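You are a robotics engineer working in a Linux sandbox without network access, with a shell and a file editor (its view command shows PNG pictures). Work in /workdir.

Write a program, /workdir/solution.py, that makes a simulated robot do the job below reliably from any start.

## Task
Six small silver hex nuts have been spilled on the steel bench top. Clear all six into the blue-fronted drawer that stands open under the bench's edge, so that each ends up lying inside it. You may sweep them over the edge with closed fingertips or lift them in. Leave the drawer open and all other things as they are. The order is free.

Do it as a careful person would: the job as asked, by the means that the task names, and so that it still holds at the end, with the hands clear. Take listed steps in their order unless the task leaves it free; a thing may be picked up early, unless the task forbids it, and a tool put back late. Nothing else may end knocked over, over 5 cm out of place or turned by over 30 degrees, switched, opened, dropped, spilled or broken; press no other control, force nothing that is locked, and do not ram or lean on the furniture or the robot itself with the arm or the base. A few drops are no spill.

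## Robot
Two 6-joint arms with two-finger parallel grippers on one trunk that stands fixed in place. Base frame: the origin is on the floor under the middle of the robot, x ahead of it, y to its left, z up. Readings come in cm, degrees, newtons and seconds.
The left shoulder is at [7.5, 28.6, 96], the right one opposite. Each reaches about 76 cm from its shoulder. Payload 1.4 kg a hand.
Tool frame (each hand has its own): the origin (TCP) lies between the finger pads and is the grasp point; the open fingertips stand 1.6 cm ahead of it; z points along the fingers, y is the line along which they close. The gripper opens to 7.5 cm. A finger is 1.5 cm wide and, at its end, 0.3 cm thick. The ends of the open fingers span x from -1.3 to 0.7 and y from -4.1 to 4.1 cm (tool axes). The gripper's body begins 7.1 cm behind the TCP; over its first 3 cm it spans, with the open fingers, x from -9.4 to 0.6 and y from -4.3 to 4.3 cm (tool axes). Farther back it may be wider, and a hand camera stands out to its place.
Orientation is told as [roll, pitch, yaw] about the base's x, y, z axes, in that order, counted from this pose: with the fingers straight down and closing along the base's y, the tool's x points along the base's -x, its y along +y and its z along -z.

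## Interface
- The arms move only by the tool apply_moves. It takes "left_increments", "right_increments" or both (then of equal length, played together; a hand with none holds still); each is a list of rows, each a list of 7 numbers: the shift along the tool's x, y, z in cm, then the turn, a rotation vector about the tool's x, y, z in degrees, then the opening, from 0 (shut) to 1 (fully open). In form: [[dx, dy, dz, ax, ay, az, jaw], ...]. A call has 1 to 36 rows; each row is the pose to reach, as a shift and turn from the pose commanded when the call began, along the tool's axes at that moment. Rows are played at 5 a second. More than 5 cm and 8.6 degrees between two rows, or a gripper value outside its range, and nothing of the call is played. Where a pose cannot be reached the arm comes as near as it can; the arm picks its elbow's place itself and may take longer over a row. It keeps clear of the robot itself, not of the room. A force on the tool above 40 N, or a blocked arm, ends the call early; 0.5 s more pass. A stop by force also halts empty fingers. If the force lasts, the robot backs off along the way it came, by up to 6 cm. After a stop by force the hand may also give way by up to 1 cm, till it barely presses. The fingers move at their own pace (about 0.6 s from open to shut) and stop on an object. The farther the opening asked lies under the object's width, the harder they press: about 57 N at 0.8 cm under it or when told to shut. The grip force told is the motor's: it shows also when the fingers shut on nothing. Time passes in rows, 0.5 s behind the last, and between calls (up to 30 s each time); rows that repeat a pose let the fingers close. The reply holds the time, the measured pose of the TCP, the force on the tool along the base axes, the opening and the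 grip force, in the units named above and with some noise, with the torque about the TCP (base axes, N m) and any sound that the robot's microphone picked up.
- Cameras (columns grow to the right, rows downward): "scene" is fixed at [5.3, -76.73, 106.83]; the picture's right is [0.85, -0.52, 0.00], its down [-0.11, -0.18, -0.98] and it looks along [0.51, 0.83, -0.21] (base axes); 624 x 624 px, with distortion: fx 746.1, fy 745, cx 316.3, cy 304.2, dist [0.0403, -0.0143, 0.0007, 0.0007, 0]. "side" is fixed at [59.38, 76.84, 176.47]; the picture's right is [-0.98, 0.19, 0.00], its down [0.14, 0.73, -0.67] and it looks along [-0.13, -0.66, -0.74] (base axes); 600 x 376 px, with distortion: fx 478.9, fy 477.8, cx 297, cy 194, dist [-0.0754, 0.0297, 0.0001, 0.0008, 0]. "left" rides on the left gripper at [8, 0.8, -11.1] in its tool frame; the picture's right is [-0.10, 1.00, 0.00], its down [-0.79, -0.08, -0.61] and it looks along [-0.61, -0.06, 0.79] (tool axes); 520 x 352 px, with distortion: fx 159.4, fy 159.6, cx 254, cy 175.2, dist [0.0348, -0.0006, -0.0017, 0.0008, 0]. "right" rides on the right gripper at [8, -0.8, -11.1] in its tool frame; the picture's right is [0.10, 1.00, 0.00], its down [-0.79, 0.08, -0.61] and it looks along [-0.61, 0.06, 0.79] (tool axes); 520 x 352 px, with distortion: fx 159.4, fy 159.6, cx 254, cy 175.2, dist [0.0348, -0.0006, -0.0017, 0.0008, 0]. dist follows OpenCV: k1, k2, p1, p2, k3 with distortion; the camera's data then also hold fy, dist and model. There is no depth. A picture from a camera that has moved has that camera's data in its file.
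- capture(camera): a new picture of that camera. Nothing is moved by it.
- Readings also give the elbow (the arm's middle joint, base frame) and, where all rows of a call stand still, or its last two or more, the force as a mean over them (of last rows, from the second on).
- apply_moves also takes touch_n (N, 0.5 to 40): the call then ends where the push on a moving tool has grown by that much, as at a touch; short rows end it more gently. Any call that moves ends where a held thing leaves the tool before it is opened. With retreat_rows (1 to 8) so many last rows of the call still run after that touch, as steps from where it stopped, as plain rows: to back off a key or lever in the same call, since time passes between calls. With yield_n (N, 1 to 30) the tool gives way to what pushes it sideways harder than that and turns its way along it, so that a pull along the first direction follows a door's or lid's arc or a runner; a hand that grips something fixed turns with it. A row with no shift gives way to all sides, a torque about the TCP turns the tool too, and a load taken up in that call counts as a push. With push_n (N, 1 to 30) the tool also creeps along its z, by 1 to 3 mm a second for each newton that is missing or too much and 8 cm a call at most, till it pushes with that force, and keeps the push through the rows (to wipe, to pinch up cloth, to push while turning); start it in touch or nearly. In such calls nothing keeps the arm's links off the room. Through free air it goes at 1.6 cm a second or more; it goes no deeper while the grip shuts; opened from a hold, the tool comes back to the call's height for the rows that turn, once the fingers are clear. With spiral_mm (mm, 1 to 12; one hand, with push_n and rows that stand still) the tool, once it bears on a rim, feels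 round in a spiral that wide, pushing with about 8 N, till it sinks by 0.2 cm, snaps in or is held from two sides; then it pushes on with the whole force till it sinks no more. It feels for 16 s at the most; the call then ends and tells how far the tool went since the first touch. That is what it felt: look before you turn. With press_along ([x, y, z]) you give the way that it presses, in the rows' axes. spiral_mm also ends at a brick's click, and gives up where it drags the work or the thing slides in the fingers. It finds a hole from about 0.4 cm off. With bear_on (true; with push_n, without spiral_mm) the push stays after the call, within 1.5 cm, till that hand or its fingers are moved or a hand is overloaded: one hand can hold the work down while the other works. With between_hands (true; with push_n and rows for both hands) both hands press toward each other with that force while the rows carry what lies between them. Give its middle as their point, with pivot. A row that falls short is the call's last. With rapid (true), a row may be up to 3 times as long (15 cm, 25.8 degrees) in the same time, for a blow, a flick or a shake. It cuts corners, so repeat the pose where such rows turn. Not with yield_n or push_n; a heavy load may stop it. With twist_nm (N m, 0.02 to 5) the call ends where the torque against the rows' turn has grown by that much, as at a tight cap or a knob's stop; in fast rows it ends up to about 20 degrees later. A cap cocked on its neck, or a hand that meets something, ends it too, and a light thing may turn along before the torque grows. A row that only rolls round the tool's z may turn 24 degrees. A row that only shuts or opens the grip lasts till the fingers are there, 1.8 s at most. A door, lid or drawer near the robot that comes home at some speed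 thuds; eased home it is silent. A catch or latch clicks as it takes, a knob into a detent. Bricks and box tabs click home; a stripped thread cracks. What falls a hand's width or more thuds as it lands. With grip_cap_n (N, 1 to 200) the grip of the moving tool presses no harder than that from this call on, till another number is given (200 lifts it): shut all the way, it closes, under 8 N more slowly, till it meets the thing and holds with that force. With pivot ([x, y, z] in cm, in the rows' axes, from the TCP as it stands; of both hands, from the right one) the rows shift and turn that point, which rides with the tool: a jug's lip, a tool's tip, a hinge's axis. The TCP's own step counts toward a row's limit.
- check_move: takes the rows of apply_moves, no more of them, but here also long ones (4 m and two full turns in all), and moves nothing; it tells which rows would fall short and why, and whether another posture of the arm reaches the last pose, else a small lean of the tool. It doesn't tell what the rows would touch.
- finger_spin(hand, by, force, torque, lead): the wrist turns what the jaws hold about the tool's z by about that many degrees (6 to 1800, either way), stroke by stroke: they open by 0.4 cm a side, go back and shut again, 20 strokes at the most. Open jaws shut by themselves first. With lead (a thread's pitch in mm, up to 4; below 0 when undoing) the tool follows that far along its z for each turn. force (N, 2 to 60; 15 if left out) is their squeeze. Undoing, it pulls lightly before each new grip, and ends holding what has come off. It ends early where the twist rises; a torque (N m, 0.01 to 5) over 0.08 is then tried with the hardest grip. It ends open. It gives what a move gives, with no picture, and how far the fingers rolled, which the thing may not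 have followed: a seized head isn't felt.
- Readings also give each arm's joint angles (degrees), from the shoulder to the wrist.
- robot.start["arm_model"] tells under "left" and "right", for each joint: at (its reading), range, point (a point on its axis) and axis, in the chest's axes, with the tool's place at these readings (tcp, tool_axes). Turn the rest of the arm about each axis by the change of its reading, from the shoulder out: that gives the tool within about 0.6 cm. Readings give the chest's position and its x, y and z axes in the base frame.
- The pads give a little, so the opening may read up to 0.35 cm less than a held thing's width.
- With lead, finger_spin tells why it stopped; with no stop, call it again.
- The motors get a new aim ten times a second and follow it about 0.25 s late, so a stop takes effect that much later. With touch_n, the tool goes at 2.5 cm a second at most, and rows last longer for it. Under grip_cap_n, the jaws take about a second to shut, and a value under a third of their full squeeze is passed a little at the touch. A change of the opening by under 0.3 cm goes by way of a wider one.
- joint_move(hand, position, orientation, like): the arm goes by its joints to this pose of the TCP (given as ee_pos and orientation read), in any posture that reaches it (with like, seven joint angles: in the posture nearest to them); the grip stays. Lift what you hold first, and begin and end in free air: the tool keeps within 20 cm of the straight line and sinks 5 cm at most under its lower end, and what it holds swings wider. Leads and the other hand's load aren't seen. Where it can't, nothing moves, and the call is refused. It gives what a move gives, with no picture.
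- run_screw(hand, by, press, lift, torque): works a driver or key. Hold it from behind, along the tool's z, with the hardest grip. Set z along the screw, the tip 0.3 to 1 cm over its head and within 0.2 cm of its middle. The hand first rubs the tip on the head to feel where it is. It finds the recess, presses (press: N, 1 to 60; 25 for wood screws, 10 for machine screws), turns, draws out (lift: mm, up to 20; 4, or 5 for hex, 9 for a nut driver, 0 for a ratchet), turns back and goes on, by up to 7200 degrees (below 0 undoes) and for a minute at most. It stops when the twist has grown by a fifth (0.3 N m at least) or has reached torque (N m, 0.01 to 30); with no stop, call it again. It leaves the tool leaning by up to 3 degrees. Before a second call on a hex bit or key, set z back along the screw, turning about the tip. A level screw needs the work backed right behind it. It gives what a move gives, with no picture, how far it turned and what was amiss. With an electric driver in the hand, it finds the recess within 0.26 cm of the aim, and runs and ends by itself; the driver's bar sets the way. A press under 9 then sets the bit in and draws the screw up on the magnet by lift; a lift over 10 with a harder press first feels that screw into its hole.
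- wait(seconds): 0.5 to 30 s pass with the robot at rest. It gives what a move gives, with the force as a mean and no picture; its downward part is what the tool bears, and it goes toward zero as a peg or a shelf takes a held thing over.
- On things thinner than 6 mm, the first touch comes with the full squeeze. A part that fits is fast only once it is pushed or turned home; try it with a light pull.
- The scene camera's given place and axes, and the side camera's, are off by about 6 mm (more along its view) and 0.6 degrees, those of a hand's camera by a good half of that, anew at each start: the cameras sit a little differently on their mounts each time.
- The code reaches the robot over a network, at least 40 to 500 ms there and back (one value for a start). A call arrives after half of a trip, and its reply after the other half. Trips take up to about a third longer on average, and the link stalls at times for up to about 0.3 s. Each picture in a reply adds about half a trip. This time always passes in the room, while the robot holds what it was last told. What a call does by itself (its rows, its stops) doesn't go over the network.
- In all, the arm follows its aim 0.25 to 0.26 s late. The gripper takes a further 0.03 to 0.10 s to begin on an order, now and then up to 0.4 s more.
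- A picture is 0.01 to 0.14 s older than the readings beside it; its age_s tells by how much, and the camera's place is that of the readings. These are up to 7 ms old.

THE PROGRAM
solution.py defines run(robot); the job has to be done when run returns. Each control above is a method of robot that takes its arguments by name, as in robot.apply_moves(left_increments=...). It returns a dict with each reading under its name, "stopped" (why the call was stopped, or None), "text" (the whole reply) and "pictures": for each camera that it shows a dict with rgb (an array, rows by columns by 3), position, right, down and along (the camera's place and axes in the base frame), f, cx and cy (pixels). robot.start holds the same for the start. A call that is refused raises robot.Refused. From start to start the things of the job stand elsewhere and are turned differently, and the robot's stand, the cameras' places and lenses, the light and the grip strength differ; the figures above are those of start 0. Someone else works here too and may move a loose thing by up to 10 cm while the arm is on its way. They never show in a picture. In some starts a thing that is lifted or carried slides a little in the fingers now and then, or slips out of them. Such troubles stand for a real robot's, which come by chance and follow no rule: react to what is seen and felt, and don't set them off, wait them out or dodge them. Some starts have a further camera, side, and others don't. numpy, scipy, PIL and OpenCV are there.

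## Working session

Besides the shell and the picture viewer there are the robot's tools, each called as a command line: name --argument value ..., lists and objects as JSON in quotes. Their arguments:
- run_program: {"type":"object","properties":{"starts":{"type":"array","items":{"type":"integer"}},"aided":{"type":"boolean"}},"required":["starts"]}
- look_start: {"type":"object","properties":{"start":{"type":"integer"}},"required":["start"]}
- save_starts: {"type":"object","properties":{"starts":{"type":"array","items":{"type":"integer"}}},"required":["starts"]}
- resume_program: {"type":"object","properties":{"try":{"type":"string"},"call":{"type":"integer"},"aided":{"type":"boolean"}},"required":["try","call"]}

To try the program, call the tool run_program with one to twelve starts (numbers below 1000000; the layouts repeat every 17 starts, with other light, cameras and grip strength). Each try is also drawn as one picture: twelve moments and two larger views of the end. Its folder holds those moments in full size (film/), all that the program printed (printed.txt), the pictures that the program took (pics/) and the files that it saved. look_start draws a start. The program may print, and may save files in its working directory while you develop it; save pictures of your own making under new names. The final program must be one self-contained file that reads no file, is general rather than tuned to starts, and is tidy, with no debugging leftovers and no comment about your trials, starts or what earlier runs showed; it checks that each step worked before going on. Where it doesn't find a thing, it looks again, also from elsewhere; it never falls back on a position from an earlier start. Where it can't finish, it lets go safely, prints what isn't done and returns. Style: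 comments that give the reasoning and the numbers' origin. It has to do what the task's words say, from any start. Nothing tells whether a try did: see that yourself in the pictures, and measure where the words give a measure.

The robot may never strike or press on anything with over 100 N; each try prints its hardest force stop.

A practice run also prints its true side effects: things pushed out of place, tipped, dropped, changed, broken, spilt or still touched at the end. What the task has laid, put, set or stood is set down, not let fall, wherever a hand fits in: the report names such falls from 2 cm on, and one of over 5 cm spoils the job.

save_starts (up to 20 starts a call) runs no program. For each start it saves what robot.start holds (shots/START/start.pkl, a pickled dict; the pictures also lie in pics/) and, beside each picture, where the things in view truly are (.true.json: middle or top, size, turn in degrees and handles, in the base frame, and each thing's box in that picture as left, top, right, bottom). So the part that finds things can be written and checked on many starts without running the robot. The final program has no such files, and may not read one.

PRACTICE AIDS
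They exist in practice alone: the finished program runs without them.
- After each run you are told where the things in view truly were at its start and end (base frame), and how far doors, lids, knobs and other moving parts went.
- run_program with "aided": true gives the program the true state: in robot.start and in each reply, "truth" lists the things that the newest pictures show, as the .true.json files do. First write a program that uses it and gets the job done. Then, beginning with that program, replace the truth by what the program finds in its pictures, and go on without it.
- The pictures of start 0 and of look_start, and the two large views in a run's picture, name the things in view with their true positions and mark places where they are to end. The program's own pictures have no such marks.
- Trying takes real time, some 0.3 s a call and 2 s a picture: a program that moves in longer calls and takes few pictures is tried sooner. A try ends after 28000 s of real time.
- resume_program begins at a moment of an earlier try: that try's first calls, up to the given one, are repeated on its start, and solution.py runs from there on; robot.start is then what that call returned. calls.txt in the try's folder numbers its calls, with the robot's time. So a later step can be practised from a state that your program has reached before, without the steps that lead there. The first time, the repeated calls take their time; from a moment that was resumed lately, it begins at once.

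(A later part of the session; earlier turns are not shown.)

```bash
cd /workdir && wc -l main.py dev.py && sed -n 1,420p main.py
```

```text
  832 main.py
   59 dev.py
  891 total
"""Clear six hex nuts from the bench top into the open drawer under its edge.

Each nut is pinched, carried low over the bench and set down on the drawer's
floor.  The readings of the hands are off by degrees and millimetres, so all is
measured with the hand cameras, which are rigid with the fingers, and heights
are found by touch.  Lengths are in cm and angles in degrees, in the base frame;
the robot stands square to the bench, whose edge therefore runs along y.
"""
from functools import cached_property

import cv2
import numpy as np
from scipy.optimize import least_squares
from scipy.spatial.transform import Rotation

NUT_COUNT = 6
NUT_HEIGHT = 0.8          # an M10 nut: 1.6 across its flats, 1.85 across its corners
NUT_RADIUS = 0.93

# Sizes of the furniture, measured in pictures.  Where it stands is found anew.
FRONT_WIDTH = 54.6        # the blue drawer front
FRONT_THICKNESS = 1.9
FRONT_DROP = 3.4          # from the bench top down to the top of that front
FLOOR_DROP = 15.6         # from the bench top down to the drawer's floor
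FREE_DEPTH = 29.5         # the bench's front strip, less 2 cm to spare; tall fixtures stand behind it

# The gripper, in tool axes.
FULL_OPENING = 7.5
RELEASE_OPENING = 3.2                 # frees a nut by 0.7 cm a side
TIP = np.array([0.5, 0.0, 1.6])       # the fingers' corner that touches first when they point forward
TIP_GAP = 0.25                        # how far that seen corner stands off the bench at the first touch
PAD = np.array([0.05, 0.0, 1.25])     # middle of the part of the pads that is level with a nut
BODY = np.array([-3.0, 0.0, -8.5])    # middle of the 8.6 cm wide plate that carries the fingers
BODY_CORNERS = np.array([[-9.4, -4.3, -7.1], [-9.4, 4.3, -7.1]])   # its corners that stand out ahead
WRIST = np.array([-4.4, 0.0, -24.0])  # the wrist's pitch joint, from the arm model
FINGERS_DOWN = np.diag([-1.0, 1.0, -1.0])
UP = np.array([0.0, 0.0, 1.0])


class Trouble(Exception):
    """A step did not work; the message says which."""


def turn(vector):
    return Rotation.from_rotvec(vector, degrees=True).as_matrix()


def turn_vector(matrix):
    return Rotation.from_matrix(matrix).as_rotvec(degrees=True)


def attitude(tilt, heading=0.0):
    """Tool axes with the fingers `tilt` from straight down, towards `heading`."""
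    return turn([0, 0, heading]) @ turn([0, -tilt, 0]) @ FINGERS_DOWN


def grid(xs, ys, z):
    return np.stack(np.broadcast_arrays(xs[:, None], ys[None, :], z), -1)


# ------------------------------------------------------------------ the hands

class Shot:
    """A hand camera's picture, with the tool pose that was read when it was taken."""

    def __init__(self, picture, tcp, axes, width):
        self.rgb = picture["rgb"].astype(np.float32)
        self.grey = self.rgb.mean(2)
        # Ratios of colours do not depend on the light; 12 tames the grain of dark pixels.
        log = np.log(cv2.GaussianBlur(self.rgb, (0, 0), 0.7) + 12)
        self.lightness = log.mean(2)
        self.blueness = log[..., 2] - (log[..., 0] + log[..., 1]) / 2
        self.greenness = log[..., 1] - (log[..., 0] + log[..., 2]) / 2
        self.matrix = np.array([[picture["f"], 0, picture["cx"]],
                                [0, picture.get("fy", picture["f"]), picture["cy"]], [0, 0, 1.0]])
        self.dist = np.array(picture.get("dist", np.zeros(5)), float)
        self.place = np.array(picture["position"], float)
        self.frame = np.array([picture["right"], picture["down"], picture["along"]], float).T
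        self.tcp, self.axes, self.width = tcp, axes, width


class View:
    """A shot's geometry, once the readings' error and the camera's mounting are allowed for.

    `error` is a turn about the TCP and a shift, both along the base axes; `mount`
    is the camera's shift along the tool axes.
    """

    def __init__(self, shot, error, mount):
        self.shot, self.mount = shot, mount
        fix = turn(error[:3])
        self.frame = fix @ shot.frame
        self.place = shot.tcp + error[3:] + fix @ (shot.place - shot.tcp + shot.axes @ mount)

    def pixels(self, points):
        local = (points - self.place) @ self.frame
        depth = np.maximum(local[..., 2], 1e-3)
        x, y = (np.clip(local[..., k] / depth, -3, 3) for k in (0, 1))
        k1, k2, p1, p2, k3 = self.shot.dist
        r2 = x * x + y * y
        radial = 1 + r2 * (k1 + r2 * (k2 + r2 * k3))
        bent = np.stack([x * radial + 2 * p1 * x * y + p2 * (r2 + 2 * x * x),
                         y * radial + 2 * p2 * x * y + p1 * (r2 + 2 * y * y)], -1)
        return bent * np.diag(self.shot.matrix)[:2] + self.shot.matrix[:2, 2]

    def on_level(self, pixels, z):
        """The points at height z that these pixels show."""
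        flat = cv2.undistortPoints(np.array(pixels, float).reshape(-1, 1, 2), self.shot.matrix, self.shot.dist)
        rays = np.c_[flat[:, 0], np.ones(len(flat))] @ self.frame.T
        return self.place + rays * ((z - self.place[2]) / rays[:, 2:])

    @cached_property
    def clear(self):
        """A mask of the pixels that neither the tapering fingers nor the body behind them cover."""
        shot = self.shot
        finger = np.array([[0.6, -0.1, 1.7], [0.6, 0.5, 1.7], [0.7, 3.2, -5.5], [0.7, 3.2, -7.5],
                           [0.7, -0.1, -7.5], [-4.5, -0.1, -4.0]]) + [0, shot.width / 2, 0]
        body = np.array([[x, y, z] for x, z in ((0.7, -6), (-9.4, -12)) for y in (-5, 5)])
        as_read, mask = View(shot, np.zeros(6), self.mount), np.ones(shot.grey.shape, np.uint8)
        for part in (finger, finger * [1, -1, 1], body):
            outline = as_read.pixels(shot.tcp + part @ shot.axes.T).round().astype(np.int32)
            cv2.fillConvexPoly(mask, cv2.convexHull(outline), 0)
        return mask

    def sample(self, image, points):
        """The image's values at a grid of points, and which of those points can be seen."""
        u, v = np.moveaxis(self.pixels(points).astype(np.float32), -1, 0)
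        return (cv2.remap(image, u, v, cv2.INTER_CUBIC, borderMode=cv2.BORDER_REPLICATE),
                cv2.remap(self.clear, u, v, cv2.INTER_NEAREST))


class Hand:
    """One arm, steered by its fingertips (TIP) in corrected coordinates."""

    def __init__(self, robot, name):
        self.robot, self.name = robot, name
        self.side = 1 if name == "left" else -1
        self.reading = robot.start
        self.command = self.read_pose()   # rows count from the commanded pose, which no reply tells
        self.opening = FULL_OPENING
        self.error = np.zeros(6)          # the correction now in force, as in View
        self.arm_error = np.zeros(3)      # the readings' turn error while the arm points along x
        self.mount = np.zeros(3)
        self.bench = None                 # the furniture, as this arm's readings place it
        self.touches = []                 # where the fingertips have met the bench top
        self.seeks_fallen = False         # also look for nuts that stand on edge
        joints = np.array(robot.start["arm_model"][name]["point"]) + robot.start["chest position"]
        self.column = joints[0][:2]       # the arm's upright first axis
        self.shoulder = np.array([np.linalg.norm(joints[1][:2] - self.column), joints[1][2]])

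    def report(self, message):
        print(f"{self.name} hand: {message}")

    def read_pose(self):
        angles = self.reading[self.name + "_orientation"]
        return (np.array(self.reading[self.name + "_ee_pos"], float),
                Rotation.from_euler("xyz", angles, degrees=True).as_matrix() @ FINGERS_DOWN)

    def bearing(self, xy):
        return np.degrees(np.arctan2(xy[1] - self.column[1], xy[0] - self.column[0]))

    def work_at(self, xy):
        """The turn error comes from the joints, so it swings round with the arm."""
        self.error = np.r_[turn(self.bearing(xy) * UP) @ self.arm_error, 0, 0, 0]

    def stretch(self, tip, axes):
        """The distance from shoulder to wrist in this pose; the straight arm has 51.6 cm."""
        wrist = tip + turn(-self.error[:3]) @ axes @ (WRIST - TIP)
        return np.linalg.norm([np.linalg.norm(wrist[:2] - self.column), wrist[2]] - self.shoulder)

    def corrected(self, tcp, axes):
        axes = turn(self.error[:3]) @ axes
        return tcp + self.error[3:] + axes @ TIP, axes

    @property
    def tip(self):
        return self.corrected(*self.read_pose())[0]

    @property
    def axes(self):
        return self.corrected(*self.read_pose())[1]

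    @property
    def aim(self):
        return self.corrected(*self.command)[0]

    @property
    def width(self):
        return self.reading[self.name + "_gripper_width"]

    def move(self, tip, axes=None, opening=None, step=3.0, rest=1):
        """Go there in a straight line, `step` cm a row, and stand for `rest` rows."""
        tip0, axes0 = self.corrected(*self.command)
        swing = np.zeros(3) if axes is None else turn_vector(axes @ axes0.T)
        shift = np.asarray(tip, float) - tip0
        if opening is not None:
            self.opening = opening
        count = int(np.ceil(max(np.linalg.norm(shift) / step, np.linalg.norm(swing) / 6, 1) - 1e-6))
        poses = []
        for share in [k / count for k in range(1, count + 1)] + [1.0] * rest:
            now = turn(swing * share) @ axes0
            poses.append((tip0 + shift * share - now @ TIP - self.error[3:], turn(-self.error[:3]) @ now))
        for first in range(0, len(poses), 36):
            tcp, frame = self.command
            part = poses[first:first + 36]
            rows = [np.r_[frame.T @ (p - tcp), turn_vector(frame.T @ a), self.opening / FULL_OPENING].tolist()
                    for p, a in part]
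            try:
                self.reading = self.robot.apply_moves(**{self.name + "_increments": rows})
            except self.robot.Refused as refusal:
                raise Trouble(f"a move was refused: {refusal}") from refusal
            self.command = part[-1]
            if self.reading["stopped"] or "out of reach" in self.reading["text"]:
                self.command = self.read_pose()   # as the controller does in either case
                if self.reading["stopped"] or np.linalg.norm(self.command[0] - part[-1][0]) > 3:
                    raise Trouble(self.reading["stopped"] or "a place was out of reach")

    def shift(self, by, **how):
        return self.move(self.aim + by, **how)

    def set_opening(self, opening):
        self.shift(np.zeros(3), opening=opening, rest=4)

    def go_to_height(self, z, step=1.5):
        self.move(np.r_[self.aim[:2], z], step=step)

    def feel_down(self, expected):
        """Sink, in ever shorter steps, until something bears the hand, and rest on it lightly.

        Friction alone reads as up to 5 N and holds the hand up to 1 cm above its
        aim.  A surface shows as a stall with more of either: force where the arm
        is folded and stiff (13 N/cm), lag where it is stretched and soft (4 N/cm).
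        """
        while self.tip[2] > expected - 3:
            before = self.tip[2]
            step = np.clip((self.aim[2] - expected) / 3.5, 0.4, 1.2)
            self.shift(-step * UP, step=step / 2)
            lag, push = self.tip[2] - self.aim[2], self.reading[self.name + "_wrist_force"][2]
            if before - self.tip[2] < 0.3 * step and (push > 7.5 or lag > 1.5) or push > 14:
                self.shift(0.35 * lag * UP)
                return
        raise Trouble("no surface was felt where one was seen")

    def shoot(self):
        picture = self.robot.capture(camera=self.name)["pictures"][self.name]
        return Shot(picture, *self.read_pose(), self.width)

    def view(self, shot=None):
        return View(shot or self.shoot(), self.error, self.mount)

    def top_at(self, xy):
        """The bench top's height in this arm's readings, which sag more the farther it reaches."""
        if not self.touches:
            return self.bench.top
        touches = np.array(self.touches)
        weights = 1 / (np.sum((touches[:, :2] - xy) ** 2, 1) + 4) ** 2
        return float(weights @ touches[:, 2] / weights.sum())

    def park(self):
        """Up and out to the arm's own side, where the other arm has the bench to itself."""
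        self.move([27, self.side * 34, self.shoulder[1] + 2], attitude(8))


# ----------------------------------------------------- finding bench and drawer

class Bench:
    """x of the bench's edge and of the drawer front's inner face, y of the drawer's middle, z of the top."""

    def __init__(self, edge, front, middle, top):
        self.edge, self.front, self.middle, self.top = edge, front, middle, top

    def feature(self, name):
        """A straight, level edge: the axis across it, its place on that axis and its height."""
        rim = self.top - FRONT_DROP
        return {"edge": (0, self.edge, self.top),
                "inner": (0, self.front, rim),
                "outer": (0, self.front - FRONT_THICKNESS, rim),
                "left end": (1, self.middle + FRONT_WIDTH / 2, rim),
                "right end": (1, self.middle - FRONT_WIDTH / 2, rim)}[name]

    def misses(self, view, sightings):
        """How far the sighted pixels lie off their edges."""
        misses = []
        for name, pixels in sightings.items():
            axis, place, z = self.feature(name)
            misses.extend(view.on_level(pixels, z)[:, axis] - place)
        return np.array(misses)


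def steps_up(view, image, points):
    """For each column of a grid of points: where the image rises most steeply, and by how much."""
    values, visible = view.sample(image, points)
    k = np.arange(-12.0, 13.0)
    kernel = k * np.exp(-k * k / 50)
    rise = cv2.filter2D(values, -1, (kernel / kernel[k > 0].sum())[:, None])
    rise *= cv2.erode(visible, np.ones((13, 1)))
    return points[rise.argmax(0), np.arange(points.shape[1])], rise.max(0)


def find_line(view, bench, name, margin):
    """Two pixels on one of the long edges, sought within `margin` of where it is expected; or None."""
    shot = view.shot
    # The blue stands about 0.4 above its surroundings, the lit top about 0.3 above the slab's face.
    image, least = {"edge": (shot.lightness, 0.06), "inner": (-shot.blueness, 0.12),
                    "outer": (shot.blueness, 0.12)}[name]
    _, x, z = bench.feature(name)
    points, rise = steps_up(view, image, grid(x + np.arange(-margin, margin, 0.05),
                                              bench.middle + np.arange(-23, 23, 0.3), z))
    points = points[rise > least]
    on_line = np.zeros(len(points), bool)
    for k, a in enumerate(points):
        for b in points[k + 10::4]:
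            slope = (b[0] - a[0]) / (b[1] - a[1])
            near = np.abs(points[:, 0] - a[0] - slope * (points[:, 1] - a[1])) < 0.15
            if abs(slope) < 0.25 and near.sum() > on_line.sum():
                on_line = near
    if on_line.sum() < 16:
        return None
    line = np.polyfit(points[on_line, 1], points[on_line, 0], 1)
    ys = np.percentile(points[on_line, 1], [10, 90])
    return view.pixels(np.c_[np.polyval(line, ys), ys, [z, z]])


def find_edges(view, bench, margin):
    """The bench's edge, and that top edge of the blue front which is its outline from here."""
    rim = "inner" if view.place[0] < bench.front else "outer"
    lines = {name: find_line(view, bench, name, margin) for name in ("edge", rim)}
    if any(pixels is None for pixels in lines.values()):
        raise Trouble("the edges of bench and drawer were not seen")
    return lines


def find_ends(view, bench):
    """A pixel on either end of the blue front's top face."""
    ends = {}
    for name, inward in (("left end", -1), ("right end", 1)):
        _, y, z = bench.feature(name)
        strip = grid(bench.front - np.linspace(0.5, 1.3, 5), y + inward * np.arange(-7, 7, 0.05), z)
        points, rise = steps_up(view, view.shot.blueness, strip.transpose(1, 0, 2))
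        if np.median(rise) < 0.1:
            raise Trouble("the ends of the drawer front were not seen")
        ends[name] = view.pixels(np.median(points, 0)[None])
    return ends


def guess_bench(view):
    """A first idea from the largest blue patch, whose known width tells how far below it is."""
    # Whatever the camera's colour cast, the paint is about 0.43 bluer than the picture's median.
    blue = view.shot.blueness > np.median(view.shot.blueness) + 0.27
    count, labels, stats, _ = cv2.connectedComponentsWithStats(blue.astype(np.uint8))
    if count < 2 or stats[1:, cv2.CC_STAT_AREA].max() < 1000:
        raise Trouble("no blue drawer front was seen")
    pixels = np.argwhere(labels == 1 + stats[1:, cv2.CC_STAT_AREA].argmax())[:, ::-1]
    rays = view.on_level(pixels, view.place[2] - 1) - view.place
    points = view.place + rays * FRONT_WIDTH / np.ptp(rays[:, 1])
    front = np.median(points[:, 0]) + FRONT_THICKNESS / 2
    # A drawer that takes the hand stands out by some 12 cm; the search round this is wide.
    return Bench(front + 12, front, (points[:, 1].min() + points[:, 1].max()) / 2, points[0, 2] + FRONT_DROP)


def fit_bench(hand, seen):
    """The furniture's place and the hand's turn error that suit all (shot, sightings) in `seen`."""
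    before = np.array([hand.bench.edge, hand.bench.front, hand.bench.middle, hand.bench.top])

    def residuals(x):
        error = np.r_[x[:3], 0, 0, 0]
        misses = [Bench(*x[3:]).misses(View(shot, error, hand.mount), found) for shot, found in seen]
        # Edges are good to 1.5 mm and the readings to 3 degrees; the last term only keeps the fit bounded.
        return np.r_[np.concatenate(misses) / 0.15, x[:3] / 3, (x[3:] - before) / 5]

    fit = least_squares(residuals, np.r_[hand.error[:3], before])
    if np.abs(fit.fun).max() > 5:
        raise Trouble("the edges that were seen do not fit a drawer")
    hand.error, hand.bench = np.r_[fit.x[:3], 0, 0, 0], Bench(*fit.x[3:])


def sight_bench(hand, x, y):
    """Look at the drawer from two heights: that tells its place apart from the hand's own tilt."""
    hand.error = np.zeros(6)
    hand.move([x, y, hand.shoulder[1] + 1.5], attitude(0), opening=0)
    high = hand.shoot()
    hand.bench = guess_bench(hand.view(high))
    fit_bench(hand, [(high, find_edges(hand.view(high), hand.bench, 8))])
    view = hand.view(high)
    seen = [(high, {**find_edges(view, hand.bench, 2), **find_ends(view, hand.bench)})]
    fit_bench(hand, seen)
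    hand.move([hand.bench.front + 4, y, hand.bench.top + 4], attitude(0))
    low = hand.shoot()
    seen.append((low, find_edges(hand.view(low), hand.bench, 4)))
    fit_bench(hand, seen)
    calibrate_mount(hand)
    fit_bench(hand, seen)
    hand.arm_error = turn(-hand.bearing(low.tcp) * UP) @ hand.error[:3]


def locate_bench(hand):
    """Find the furniture from before the robot's chest, at shoulder height, where the hands begin."""
    for x, y in ((26, 4), (24, 1), (28, 7), (23, 6)):
        try:
            return sight_bench(hand, x, hand.side * y)
        except Trouble as trouble:
            hand.report(trouble)
    hand.bench = None
    raise Trouble("the open drawer was not found")


def find_fingertip(shot, near):
    """The pixel of the black finger's point that lies near this one, or None."""
    left, top = (int(round(c)) - 16 for c in near)
    patch = cv2.resize(shot.grey[top:top + 33, left:left + 33], None, fx=4, fy=4, interpolation=cv2.INTER_CUBIC)
    dark, light = np.percentile(patch[-16:], 10), np.median(patch[:66])
    _, labels = cv2.connectedComponents((patch < (dark + light) / 2).astype(np.uint8))
    if light < 1.6 * dark or not labels[-1].any():
        return None
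    rows, columns = np.nonzero(labels == np.bincount(labels[-1][labels[-1] > 0]).argmax())
    # The finger comes in from below and ends in a point; anything blunter has merged with it.
    if rows.min() == 0 or np.ptp(columns[rows < rows.min() + 16]) > 32:
        return None
    point = np.array([columns[rows < rows.min() + 4].mean(), rows.min()])
    return (point + 0.5) / 4 - 0.5 + [left, top]
```

```bash
cd /workdir && sed -n 420,1000p main.py
```

```text
    return (point + 0.5) / 4 - 0.5 + [left, top]


def fit_mount(shot):
    """The camera's shift that puts the open fingertips where the picture shows them, or None."""
    half = shot.width / 2 + 0.15      # the points lie half a fingertip outside the pads' faces
    tips = shot.tcp + (TIP + [[0, -half, 0], [0, half, 0]]) @ shot.axes.T

    def expected(mount):
        return View(shot, np.zeros(6), mount).pixels(tips)

    found = [find_fingertip(shot, pixel) for pixel in expected(np.zeros(3))]
    if any(pixel is None for pixel in found):
        return None
    fit = least_squares(lambda mount: (expected(mount) - found).ravel(), np.zeros(3))
    return fit.x if np.abs(fit.fun).max() < 1.2 and np.linalg.norm(fit.x) < 2.5 else None


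def calibrate_mount(hand):
    """Find how the camera sits on the gripper, with the plain bench top behind the fingertips."""
    for depth, y in ((4, 12), (6, 18), (2, 24), (8, 6), (4, 30)):
        hand.move([hand.bench.edge + depth, hand.side * y, hand.bench.top + 8], attitude(10), FULL_OPENING)
        mount = fit_mount(hand.shoot())
        if mount is not None:
            hand.mount = mount
            return
    hand.report("the fingertips were not seen; the camera is taken to sit as stated")


# ----------------------------------------------------------------- finding nuts

def circle(centre, radius, angles):
    return centre + radius * np.c_[np.cos(angles), np.sin(angles), np.zeros(len(angles))][None]


def on_plain_ground(view, centre, usual_grey, usual_greenness):
    """Is the ground round this spot even, and like the rest of the surface?"""
    away = np.arctan2(*(centre - view.place)[1::-1])
    # The nut's side hides the ground on the camera's side, so that part of the circle is left out.
    arc = circle(centre, 1.7, away + np.radians(np.arange(-120, 121, 12)))
    ground, visible = view.sample(view.shot.grey, arc)
    if visible.sum() < 6:
        return False
    level = np.median(ground[visible > 0])
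    even = np.mean(np.abs(ground[visible > 0] - level) < 0.18 * level)
    hue = np.median(view.sample(view.shot.greenness, arc)[0][visible > 0])
    # The drawer's paint is about 0.12 greener than the bench.
    return even > 0.6 and level > 0.55 * usual_grey and abs(hue - usual_greenness) < 0.06


def stands_alone(view, centre, has_bore):
    """Has this spot the sharp edges of polished facets, and do they end within a nut's size?"""
    if has_bore:
        centre = centre - UP * NUT_HEIGHT / 2
    sight = (centre - view.place) / np.linalg.norm(centre - view.place)
    across = np.cross(sight, UP) / np.linalg.norm(sight[:2])
    a, b = np.mgrid[-25:26, -25:26] / 10
    patch, visible = view.sample(view.shot.grey,
                                 centre + a[..., None] * across + b[..., None] * np.cross(across, sight))
    visible = cv2.erode(visible, np.ones((7, 7)))
    edges = np.hypot(*np.gradient(np.log(np.abs(cv2.GaussianBlur(patch, (0, 0), 1)) + 12))) * visible
    inner = np.percentile(edges[np.hypot(a, b) < 1.1], 80)   # about 0.2 on a nut, under 0.1 on a stain
    # Spokes from 1.2 to 2.2 cm out and 1 cm wide; a rod has an edge in every cross-section of one.
    angle, out, aside = np.meshgrid(np.radians(np.arange(0, 360, 10)), np.arange(12, 23, 2),
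                                    np.arange(-5, 6), indexing="ij")
    spokes = (np.round(25 + out * np.cos(angle) - aside * np.sin(angle)).astype(int),
              np.round(25 + out * np.sin(angle) + aside * np.cos(angle)).astype(int))
    if not has_bore:
        # With so little to go by, whatever a finger hides is taken to be more of a rod.
        return inner > 0.11 and (edges + 1 - visible)[spokes].max(2).min(1).max() < 0.45 * inner
    # A line that passes behind a nut fills a spoke too, but only a rod's end is lopsided.
    weights = np.maximum(edges - 0.03, 0) * (np.abs(a) < 2) * (np.abs(b) < 0.9)
    lopsided = abs(np.sum(weights * a)) > 0.25 * weights.sum()
    return inner > 0.06 and not (lopsided and edges[spokes].max(2).min(1).max() > 0.6 * inner)


def peaks(points, score, least):
    found = (score == cv2.dilate(score, np.ones((13, 13)))) & (score > least)
    return points[found][np.argsort(-score[found])]


def hidden_by(view, nut, point):
    """Does the line of sight through `point` meet this nut (its face or its dark flank)?"""
    ray = point - view.place
    below = point + np.linspace(0, NUT_HEIGHT, 9)[:, None] * ray / -ray[2]
    return np.linalg.norm(below[:, :2] - nut[:2], axis=1).min() < NUT_RADIUS + 0.3


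def find_nuts(view, top, xs, ys, on_edge=False):
    """Middles (x, y) of the nuts on a level surface at height `top`, within these ranges.

    The picture is redrawn as if from above, 1 mm a pixel.  A nut's face may be
    brighter or duller than the bench, but its bore is darker than the face all round.
    With `on_edge`, any glinting thing of that size counts: a fallen nut may hide its bore.
    """
    points = grid(np.arange(*xs, 0.1), np.arange(*ys, 0.1), top + NUT_HEIGHT)
    flat, visible = view.sample(view.shot.grey, points)
    if not visible.any():
        return []
    usual = [np.median(values[visible > 0]) for values in (flat, view.sample(view.shot.greenness, points)[0])]
    usable = cv2.erode(visible, np.ones((11, 11)), borderValue=0)
    smooth = cv2.GaussianBlur(flat, (0, 0), 0.8)
    offsets = np.round(circle(np.zeros(3), 6.3, np.radians(np.arange(0, 360, 30)))[0, :, :2]).astype(int)
    face = np.sort([np.roll(smooth, offset, (0, 1)) for offset in offsets], 0)[:2].mean(0)
    bore = (face - cv2.GaussianBlur(flat, (0, 0), 1.3)) / (np.abs(face) + 20)
    candidates = [(centre, True) for centre in peaks(points, bore * usable, 0.2)]
    if on_edge:
        edges = view.sample(np.hypot(*np.gradient(view.shot.lightness)), points)[0] * visible
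        candidates += [(centre, False) for centre in peaks(points, cv2.GaussianBlur(edges, (0, 0), 5) * usable, 0.08)]
    nuts = []
    for centre, has_bore in candidates:
        if (not any(hidden_by(view, nut, centre) for nut in nuts)
                and on_plain_ground(view, centre, *usual) and stands_alone(view, centre, has_bore)):
            nuts.append(centre)
    return [nut[:2] for nut in nuts]


def nuts_on_bench(hand, view, top, around, reach):
    """The nuts within `reach` of the place `around`, the nearest first."""
    edge, (x, y) = hand.bench.edge, around
    xs = (np.clip(x - reach - 1, edge - 1.2, edge + 30), np.clip(x + reach + 1, edge + 5, edge + 33))
    nuts = find_nuts(view, top, xs, (y - reach - 1, y + reach + 1), hand.seeks_fallen)
    nuts = [nut for nut in nuts if np.linalg.norm(nut - around) < reach]
    return sorted(nuts, key=lambda nut: np.linalg.norm(nut - around))


def overreach(hand, tip, axes):
    """How far the gripper's body would stand out beyond the bench's free strip."""
    return (tip + (BODY_CORNERS - TIP) @ axes.T)[:, 0].max() - hand.bench.edge - FREE_DEPTH


def shortfall(hand, tip, axes):
    """By how much this pose asks too much: an almost straight arm, or most of the spare room at the back."""
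    return max(hand.stretch(tip, axes) - 50.5, overreach(hand, tip, axes) - 1.2)


def easy_attitude(hand, tip, heading):
    """The most upright hand (15 to 45 degrees of tilt) that the arm and the bench allow there.

    Upright, the camera sees best how far ahead a nut lies; beyond 45 degrees it
    would near the bench.  Tilt keeps the elbow bent and the body off the fixtures.
    """
    for tilt in range(15, 46, 2):
        axes = attitude(tilt, heading)
        if hand.stretch(tip, axes) < 47.5 and overreach(hand, tip, axes) < 0:
            break
    return axes


def survey(hand, across):
    """The nuts that this hand sees from above the bench, `across` cm to its own side."""
    bench, y, nuts = hand.bench, hand.side * across, []
    # The first look has the front 20 cm of the bench clear of the fingers, the second the rest.
    for depth, height in ((9, 12), (20, 8)):
        tip = np.array([bench.edge + depth, y, bench.top + height])
        hand.work_at(tip)
        hand.move(tip, easy_attitude(hand, tip, hand.bearing(tip) / 2), FULL_OPENING)
        found = nuts_on_bench(hand, hand.view(), hand.top_at(tip[:2]), tip[:2], 24)
        nuts += [nut for nut in found if all(np.linalg.norm(nut - other) > 2.5 for other in nuts)]
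    return nuts


# ------------------------------------------------------------ picking a nut up

def plan_grasp(hand, nut, others, attempt):
    """Tool axes and opening that keep the fingers off the other nuts; a new attempt comes from another side."""
    tip = np.r_[nut, hand.top_at(nut) + 1]
    options = []
    for swing in range(-50, 51, 10):
        axes = easy_attitude(hand, tip, hand.bearing(nut) + swing)
        strain = (max(0, hand.stretch(tip, axes) - 47.5) + 4 * max(0, overreach(hand, tip, axes))
                  + 8 * (1 + axes[2, 2]))
        for opening in (4.2, 3.7, 3.2):
            fingers = [nut + side * (opening / 2 + 0.2) * axes[:2, 1] for side in (-1, -0.5, 0.5, 1)]
            room = min([np.linalg.norm(finger - other) for finger in fingers for other in others], default=9)
            overhang = max(0, hand.bench.edge + 1 - min(finger[0] for finger in fingers))
            cost = (abs(swing - (0, 25, -25)[attempt % 3]) / 40 + (4.2 - opening) / 2
                    + 3 * max(0, 2.4 - room) + overhang + strain)
            options.append((cost, axes, opening))
    return min(options, key=lambda option: option[0])[1:]


def pad_offset(hand, nut):
    """The level shift that would bring the pads' middle to the nut."""
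    return np.r_[nut - (hand.tip + hand.axes @ (PAD - TIP))[:2], 0]


def approach(hand, nut, others, attempt):
    """Hover short of the nut and look; follow it if it has been moved.  Returns the view and its pixel."""
    for _ in range(4):
        hand.work_at(nut)
        axes, opening = plan_grasp(hand, nut, others, attempt)
        top = hand.top_at(nut)
        short = 2 + max(0, shortfall(hand, np.r_[nut, top + 4.5], axes) + 1)
        hand.move(np.r_[nut, top + 4.5] - short * np.cross(axes[:, 1], UP), axes, opening)
        view = hand.view()
        seen = nuts_on_bench(hand, view, top, nut, 12)
        if not seen:
            break
        if np.linalg.norm(seen[0] - nut) < 1.5:
            return view, view.pixels(np.r_[seen[0], top + NUT_HEIGHT])
        nut, *others = seen
    raise Trouble("no nut lies where one was seen")


def straddle(hand, view, pixel):
    """Stand the open fingertips on the bench on either side of the nut that this pixel shows.

    The touch gives the camera's height above the bench, and with that one picture
    tells where the nut lies from the pads, whatever the arm's errors are.
    """
    axes, top = hand.axes, hand.top_at(hand.tip[:2])
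    across, ahead = axes[:, 1], np.cross(axes[:, 1], UP)
    # Past 32 degrees of tilt the camera is too low to judge distance once the tips are down.
    look_first = axes[2, 2] > -np.cos(np.radians(32))
    # On its way down the soft arm drifts about 0.3 cm ahead of its aim.
    goal = hand.aim + pad_offset(hand, view.on_level(pixel, top + NUT_HEIGHT)[0, :2]) - 0.3 * ahead
    # The pads are 1.2 cm wide there.  Friction lets the arm do little better than 0.3 cm.
    for tolerance in (0.3, 0.35, 0.4, 0.5, 0.6):
        goal -= max(0, shortfall(hand, np.r_[goal[:2], top], axes)) * ahead
        hand.move(np.r_[goal[:2], top + 1.8], step=0.8)
        shot = hand.shoot() if look_first else None
        hand.feel_down(top)
        top = hand.tip[2] - TIP_GAP
        nut = view.on_level(pixel, top + NUT_HEIGHT)[0, :2]
        closer = hand.view(shot)
        # Where a finger hides the nut, the last sighting stands.
        for nut in nuts_on_bench(hand, closer, top, nut, 2.5)[:1]:
            view, pixel = closer, closer.pixels(np.r_[nut, top + NUT_HEIGHT])
        offset = pad_offset(hand, nut)
        if abs(offset @ across) < 0.6 and abs(offset @ ahead) < tolerance:
            hand.touches.append(np.r_[nut, top])
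            return
        # Coming in the same way again makes friction leave the hand equally far from its aim.
        goal += offset
        hand.go_to_height(top + 3)
        hand.move(np.r_[goal[:2], top + 4.5] - 2 * ahead, step=1)
    raise Trouble("the fingers could not be set round the nut")


def pick(hand, nut, others, attempt):
    """Pinch the nut that was seen about here, and lift it just clear of the others."""
    straddle(hand, *approach(hand, nut, others, attempt))
    hand.set_opening(0)
    if not holds(hand):
        hand.set_opening(RELEASE_OPENING)
        raise Trouble("the fingers did not shut on a nut")
    hand.go_to_height(hand.tip[2] + 3, step=0.8)


def holds(hand):
    """A nut measures 0.8 to 1.85 cm, however it lies; the pads give by up to 0.35 cm."""
    return hand.opening == 0 and 0.4 < hand.width < 2.0


# -------------------------------------------------- setting it down in the drawer

class Row:
    """The row of nuts on the drawer's floor; spots are in cm to the left of the drawer's middle."""

    def __init__(self):
        self.taken = []
        self.count = 0

    def free_spot(self, side, seen=()):
        """The first spot from this hand's side with 3.2 cm of room for nut and fingers, else the roomiest.

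        The row ends before the tape measure on the right, and on the left where the
        camera would near the drawer's wall.  `seen` may add nuts that fell in.
        """
        others = self.taken + [s for s in seen if all(abs(s - spot) > 1.5 for spot in self.taken)]
        spots = np.arange(-6.5, 12.1, 0.1)[::-side]
        return max(spots, key=lambda spot: min([3.2] + [abs(spot - other) for other in others]))


def sight_gap(hand):
    """Refine the hand's pose by the two edges of the gap that it hangs in.  Returns the view.

    If they are not made out, the pose stays: it is good to 0.5 cm and the way down is felt.
    """
    shot, before = hand.shoot(), hand.error
    try:
        found = find_edges(hand.view(shot), hand.bench, 3)
    except Trouble:
        return hand.view(shot)

    def residuals(error):
        misses = hand.bench.misses(View(shot, error, hand.mount), found)
        return np.r_[misses / 0.1, (error - before) / [1.5, 1.5, 1.5, 0.5, 0.5, 0.5]]

    fit = least_squares(residuals, before)
    if np.abs(fit.fun).max() < 3:
        hand.error = fit.x
    return hand.view(shot)


def nuts_in_drawer(view, bench):
    return find_nuts(view, bench.top - FLOOR_DROP, (bench.front, bench.edge + 3),
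                     (bench.middle - 25, bench.middle + 25))


def set_down(hand, row):
    """Carry the nut to the drawer and let go of it on the floor.

    The gap is about 12 cm wide.  Turned sideways, the gripper takes 8.6 cm of it
    and its camera rides along it; a lean towards the robot spares the wrist's range.
    """
    bench = hand.bench
    axes = turn([0, -10, 0]) @ attitude(15, -90 * hand.side)
    x = (bench.edge + bench.front) / 2 - (axes @ (BODY - TIP))[0]
    y = bench.middle + row.free_spot(hand.side)
    floor = bench.top - FLOOR_DROP
    # The way stays low over the bench until the drawer is below, so a slipping nut is not lost.
    hand.work_at([x, y])
    hand.move([bench.edge + 2, y, bench.top + 3], axes, step=2)
    hand.move([x - 1, y, bench.top + 2.5], step=2)
    hand.go_to_height(bench.top - 4)
    lying = nuts_in_drawer(sight_gap(hand), bench)
    spot = row.free_spot(hand.side, [nut[1] - bench.middle for nut in lying if abs(nut[0] - x) < 3])
    hand.move([x, bench.middle + spot, bench.top - 5], axes, step=1.2)
    hand.feel_down(floor)
    if not holds(hand):
        raise Trouble("the nut slipped out on the way")
    row.taken.append(spot)
    if hand.tip[2] > floor + 2:
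        raise Trouble("something is in the way in the drawer")
    # Just off the floor, the opening fingers cannot drag the drawer along its runners.
    hand.go_to_height(hand.tip[2] + 0.3)
    hand.set_opening(RELEASE_OPENING)
    row.count += 1


def withdraw(hand):
    """Come straight up; a nut that is still held is laid back on the bench."""
    bench = hand.bench
    hand.go_to_height(max(hand.aim[2], bench.top + 5))
    if holds(hand):
        back = np.array([bench.edge + 6, hand.aim[1], bench.top + 4])
        hand.move(back, easy_attitude(hand, back, hand.bearing(back)), step=2)
        hand.feel_down(hand.top_at(back[:2]))
        hand.set_opening(RELEASE_OPENING)
        hand.go_to_height(bench.top + 5)


# ---------------------------------------------------------------- the whole job

def clear_side(hand, across, row):
    """Put away the nuts on this hand's half of the bench, looking afresh for each.

    The nearest goes first, so that none lies in the way of the next.
    """
    failures = []

    def attempts(nut):
        return sum(np.linalg.norm(nut - failure) < 2.5 for failure in failures)

    while row.count < NUT_COUNT and len(failures) < 12:
        nuts = survey(hand, across)
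        # The halves overlap by as much as the two arms' readings may disagree.
        mine = [nut for nut in nuts if hand.side * nut[1] > -2 and attempts(nut) < 3]
        if not mine:
            break
        nut = min(mine, key=lambda nut: (attempts(nut), nut[0]))
        try:
            pick(hand, nut, [other for other in nuts if other is not nut], attempts(nut))
            set_down(hand, row)
        except Trouble as trouble:
            hand.report(trouble)
            failures.append(nut)
        withdraw(hand)


def count_in_drawer(hand):
    """How many nuts the camera sees from straight above the gap."""
    bench = hand.bench
    tip = np.array([bench.edge + 1, bench.middle + hand.side * 3, bench.top + 4])
    hand.work_at(tip)
    hand.move(tip, attitude(10), FULL_OPENING)
    return len(nuts_in_drawer(hand.view(), bench))


def stand_clear(hand):
    """Empty the hand and park it; a move that is stopped is taken up again."""
    for _ in range(3):
        try:
            if hand.bench is not None:
                withdraw(hand)
            hand.park()
            return
        except Trouble as trouble:
            hand.report(trouble)


def run(robot):
    hands = [Hand(robot, "left"), Hand(robot, "right")]
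    row, seen = Row(), 0
    for hand in hands:
        stand_clear(hand)
    # One round does the job.  If a nut is left over, the others look for it harder and from elsewhere.
    for across, harder in ((13, False), (13, True), (28, True), (5, True)):
        for hand in hands:
            hand.seeks_fallen = harder
            try:
                locate_bench(hand)
                clear_side(hand, across, row)
                seen = count_in_drawer(hand)
            except Trouble as trouble:
                hand.report(trouble)
            stand_clear(hand)
        if row.count == NUT_COUNT or harder and seen >= NUT_COUNT:
            print(f"Done: {row.count} nuts were set down in the drawer, and {seen} are seen in it.")
            return
    print(f"Not done: of {NUT_COUNT} nuts, {row.count} were set down in the drawer and {seen} are seen in it.")
```

```bash
cd /workdir && cat dev.py ed.py; ls runs
```

```text
# ---- practice wrapper
import pickle as _pk
np.set_printoptions(precision=2,suppress=True,linewidth=200)
_log=open('dev.txt','w'); _shots=[]; _S={'truth':[],'n':0}
def _p(*a): print(*a,file=_log,flush=True)
class _R:
    def __init__(s,r): s.r=r; s.start={**(_pk.load(open('/workdir/shots/0/start.pkl','rb')) if 'arm_model' not in r.start else {}),**r.start}; s.Refused=r.Refused; _S['truth']=r.start.get('truth',[])
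    def __getattr__(s,n):
        def f(**k):
            L=getattr(s.r,n)(**k); _S['n']+=1
            if 'truth' in L: _S['truth']=L['truth']
            if n=='capture': _S['pic']=L['pictures'][k['camera']]
            extra=[l for l in L['text'].split('\n') if any(w in l for w in('out of reach','sound','hear','thud','micro','click'))]
            if L['stopped'] or extra: _p('   !!',_S['n'],L['stopped'],extra)
            return L
        return f
def _nuts(): return np.array([t['centre'] for t in _S['truth'] if t['name']=='nut']).reshape(-1,3)
_mv=Hand.move
def _move(s,*a,**k):
    r=_mv(s,*a,**k); _p('   mv',_S['n'],s.name[0],s.reading['clock'],'aim',s.aim,'lag',s.tip-s.aim,'F',s.reading[s.name+'_wrist_force'],'w',s.width); return r
Hand.move=_move
_sh=Hand.shoot
def _shoot(s):
    import sys
    r=_sh(s); f=sys._getframe(1); names=[]
    while f and len(names)<5: names.append(f.f_code.co_name); f=f.f_back
    _shots.append(dict(hand=s.name,pic=_S['pic'],tcp=r.tcp,axes=r.axes,error=s.error.copy(),mount=s.mount.copy(),truth=_S['truth'],who=names,width=s.width,n=_S['n'],bench=vars(s.bench).copy() if s.bench else None,finds=[])); r.rec=_shots[-1]; return r
Hand.shoot=_shoot
def _wrap(name,post):
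    if name not in globals(): return
    f=globals()[name]
    def g(*a,**k):
        try: r=f(*a,**k)
        except Trouble as e: _p(name,'TROUBLE',_S['n'],e); raise
        post(r,*a); return r
    globals()[name]=g
def _fn(r,view,top,xs,ys,*a): view.shot.rec['finds'].append(dict(place=view.place,frame=view.frame,top=top,xs=xs,ys=ys,nuts=r))
_wrap('find_nuts',_fn)
_wrap('locate_bench',lambda r,h:_p('BENCH',h.name,np.array(list(vars(h.bench).values())),h.error[:3]))
_wrap('fit_mount',lambda r,*s:_p('MOUNT',r))
_wrap('survey',lambda r,h,*s:_p('SURVEY',_S['n'],h.name,np.round(r,1).tolist()))
_wrap('count_in_drawer',lambda r,h,*s:_p('COUNT',_S['n'],h.name,r))
_wrap('set_down',lambda r,h,*s:_p('DONE',_S['n'],h.name))
_wrap('sight_gap',lambda r,h:_p('GAP',_S['n'],h.name,h.error))
_wrap('nuts_on_bench',lambda r,h,v,top,xy,reach:r and reach<20 and _p('NEAR',_S['n'],h.name,'top %.2f'%top,len(r),r[0],'off',(lambda o:np.array([np.cross(h.axes[:,1],UP)@o,h.axes[:,1]@o]))(pad_offset(h,r[0])),'tilt %.0f'%np.degrees(np.arccos(-h.axes[2,2]))))
_wrap('pick',lambda r,h,*a:_p('PICKED',_S['n'],h.name,'w',h.width,'tip',h.tip,[(t['centre'],t['tilt']) for t in _S['truth'] if t['name']=='nut' and t['centre'][2]>83]))
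_fd=Hand.feel_down
def _feel(s,*a):
    r=_fd(s,*a); _p('FELT',_S['n'],s.name,s.tip,'rel top %.2f'%(s.tip[2]-s.bench.top),[(t['centre'],t['foot_top_z'][0]) for t in _S['truth'] if t['name']=='nut' and t['tilt']>5 and t['tilt']<175])
    if SCENE and s.tip[2]<75: s.robot.capture(camera='scene')
    return r
Hand.feel_down=_feel
SCENE=False
_run=run
def run(robot):
    try: _run(_R(robot))
    finally: _pk.dump(_shots,open('shots.pkl','wb'))
s=open('main.py').read()
def rep(a,b,new):
    global s
    i=s.index(a); j=s.index(b,i) if b else len(s)
    s=s[:i]+new+s[j:]
def sub(a,b):
    global s
    assert s.count(a)==1,(a,s.count(a))
    s=s.replace(a,b)
def save(): open('main.py','w').write(s)
002_start0
003_start0
004_start0
005_start0
005_start10
005_start12
005_start2
006_start0
006_start12
007_start12
008_start0
008_start12
008_start16
008_start5
009_start1
009_start14
009_start16
009_start3
009_start4
009_start8
011_start0
```

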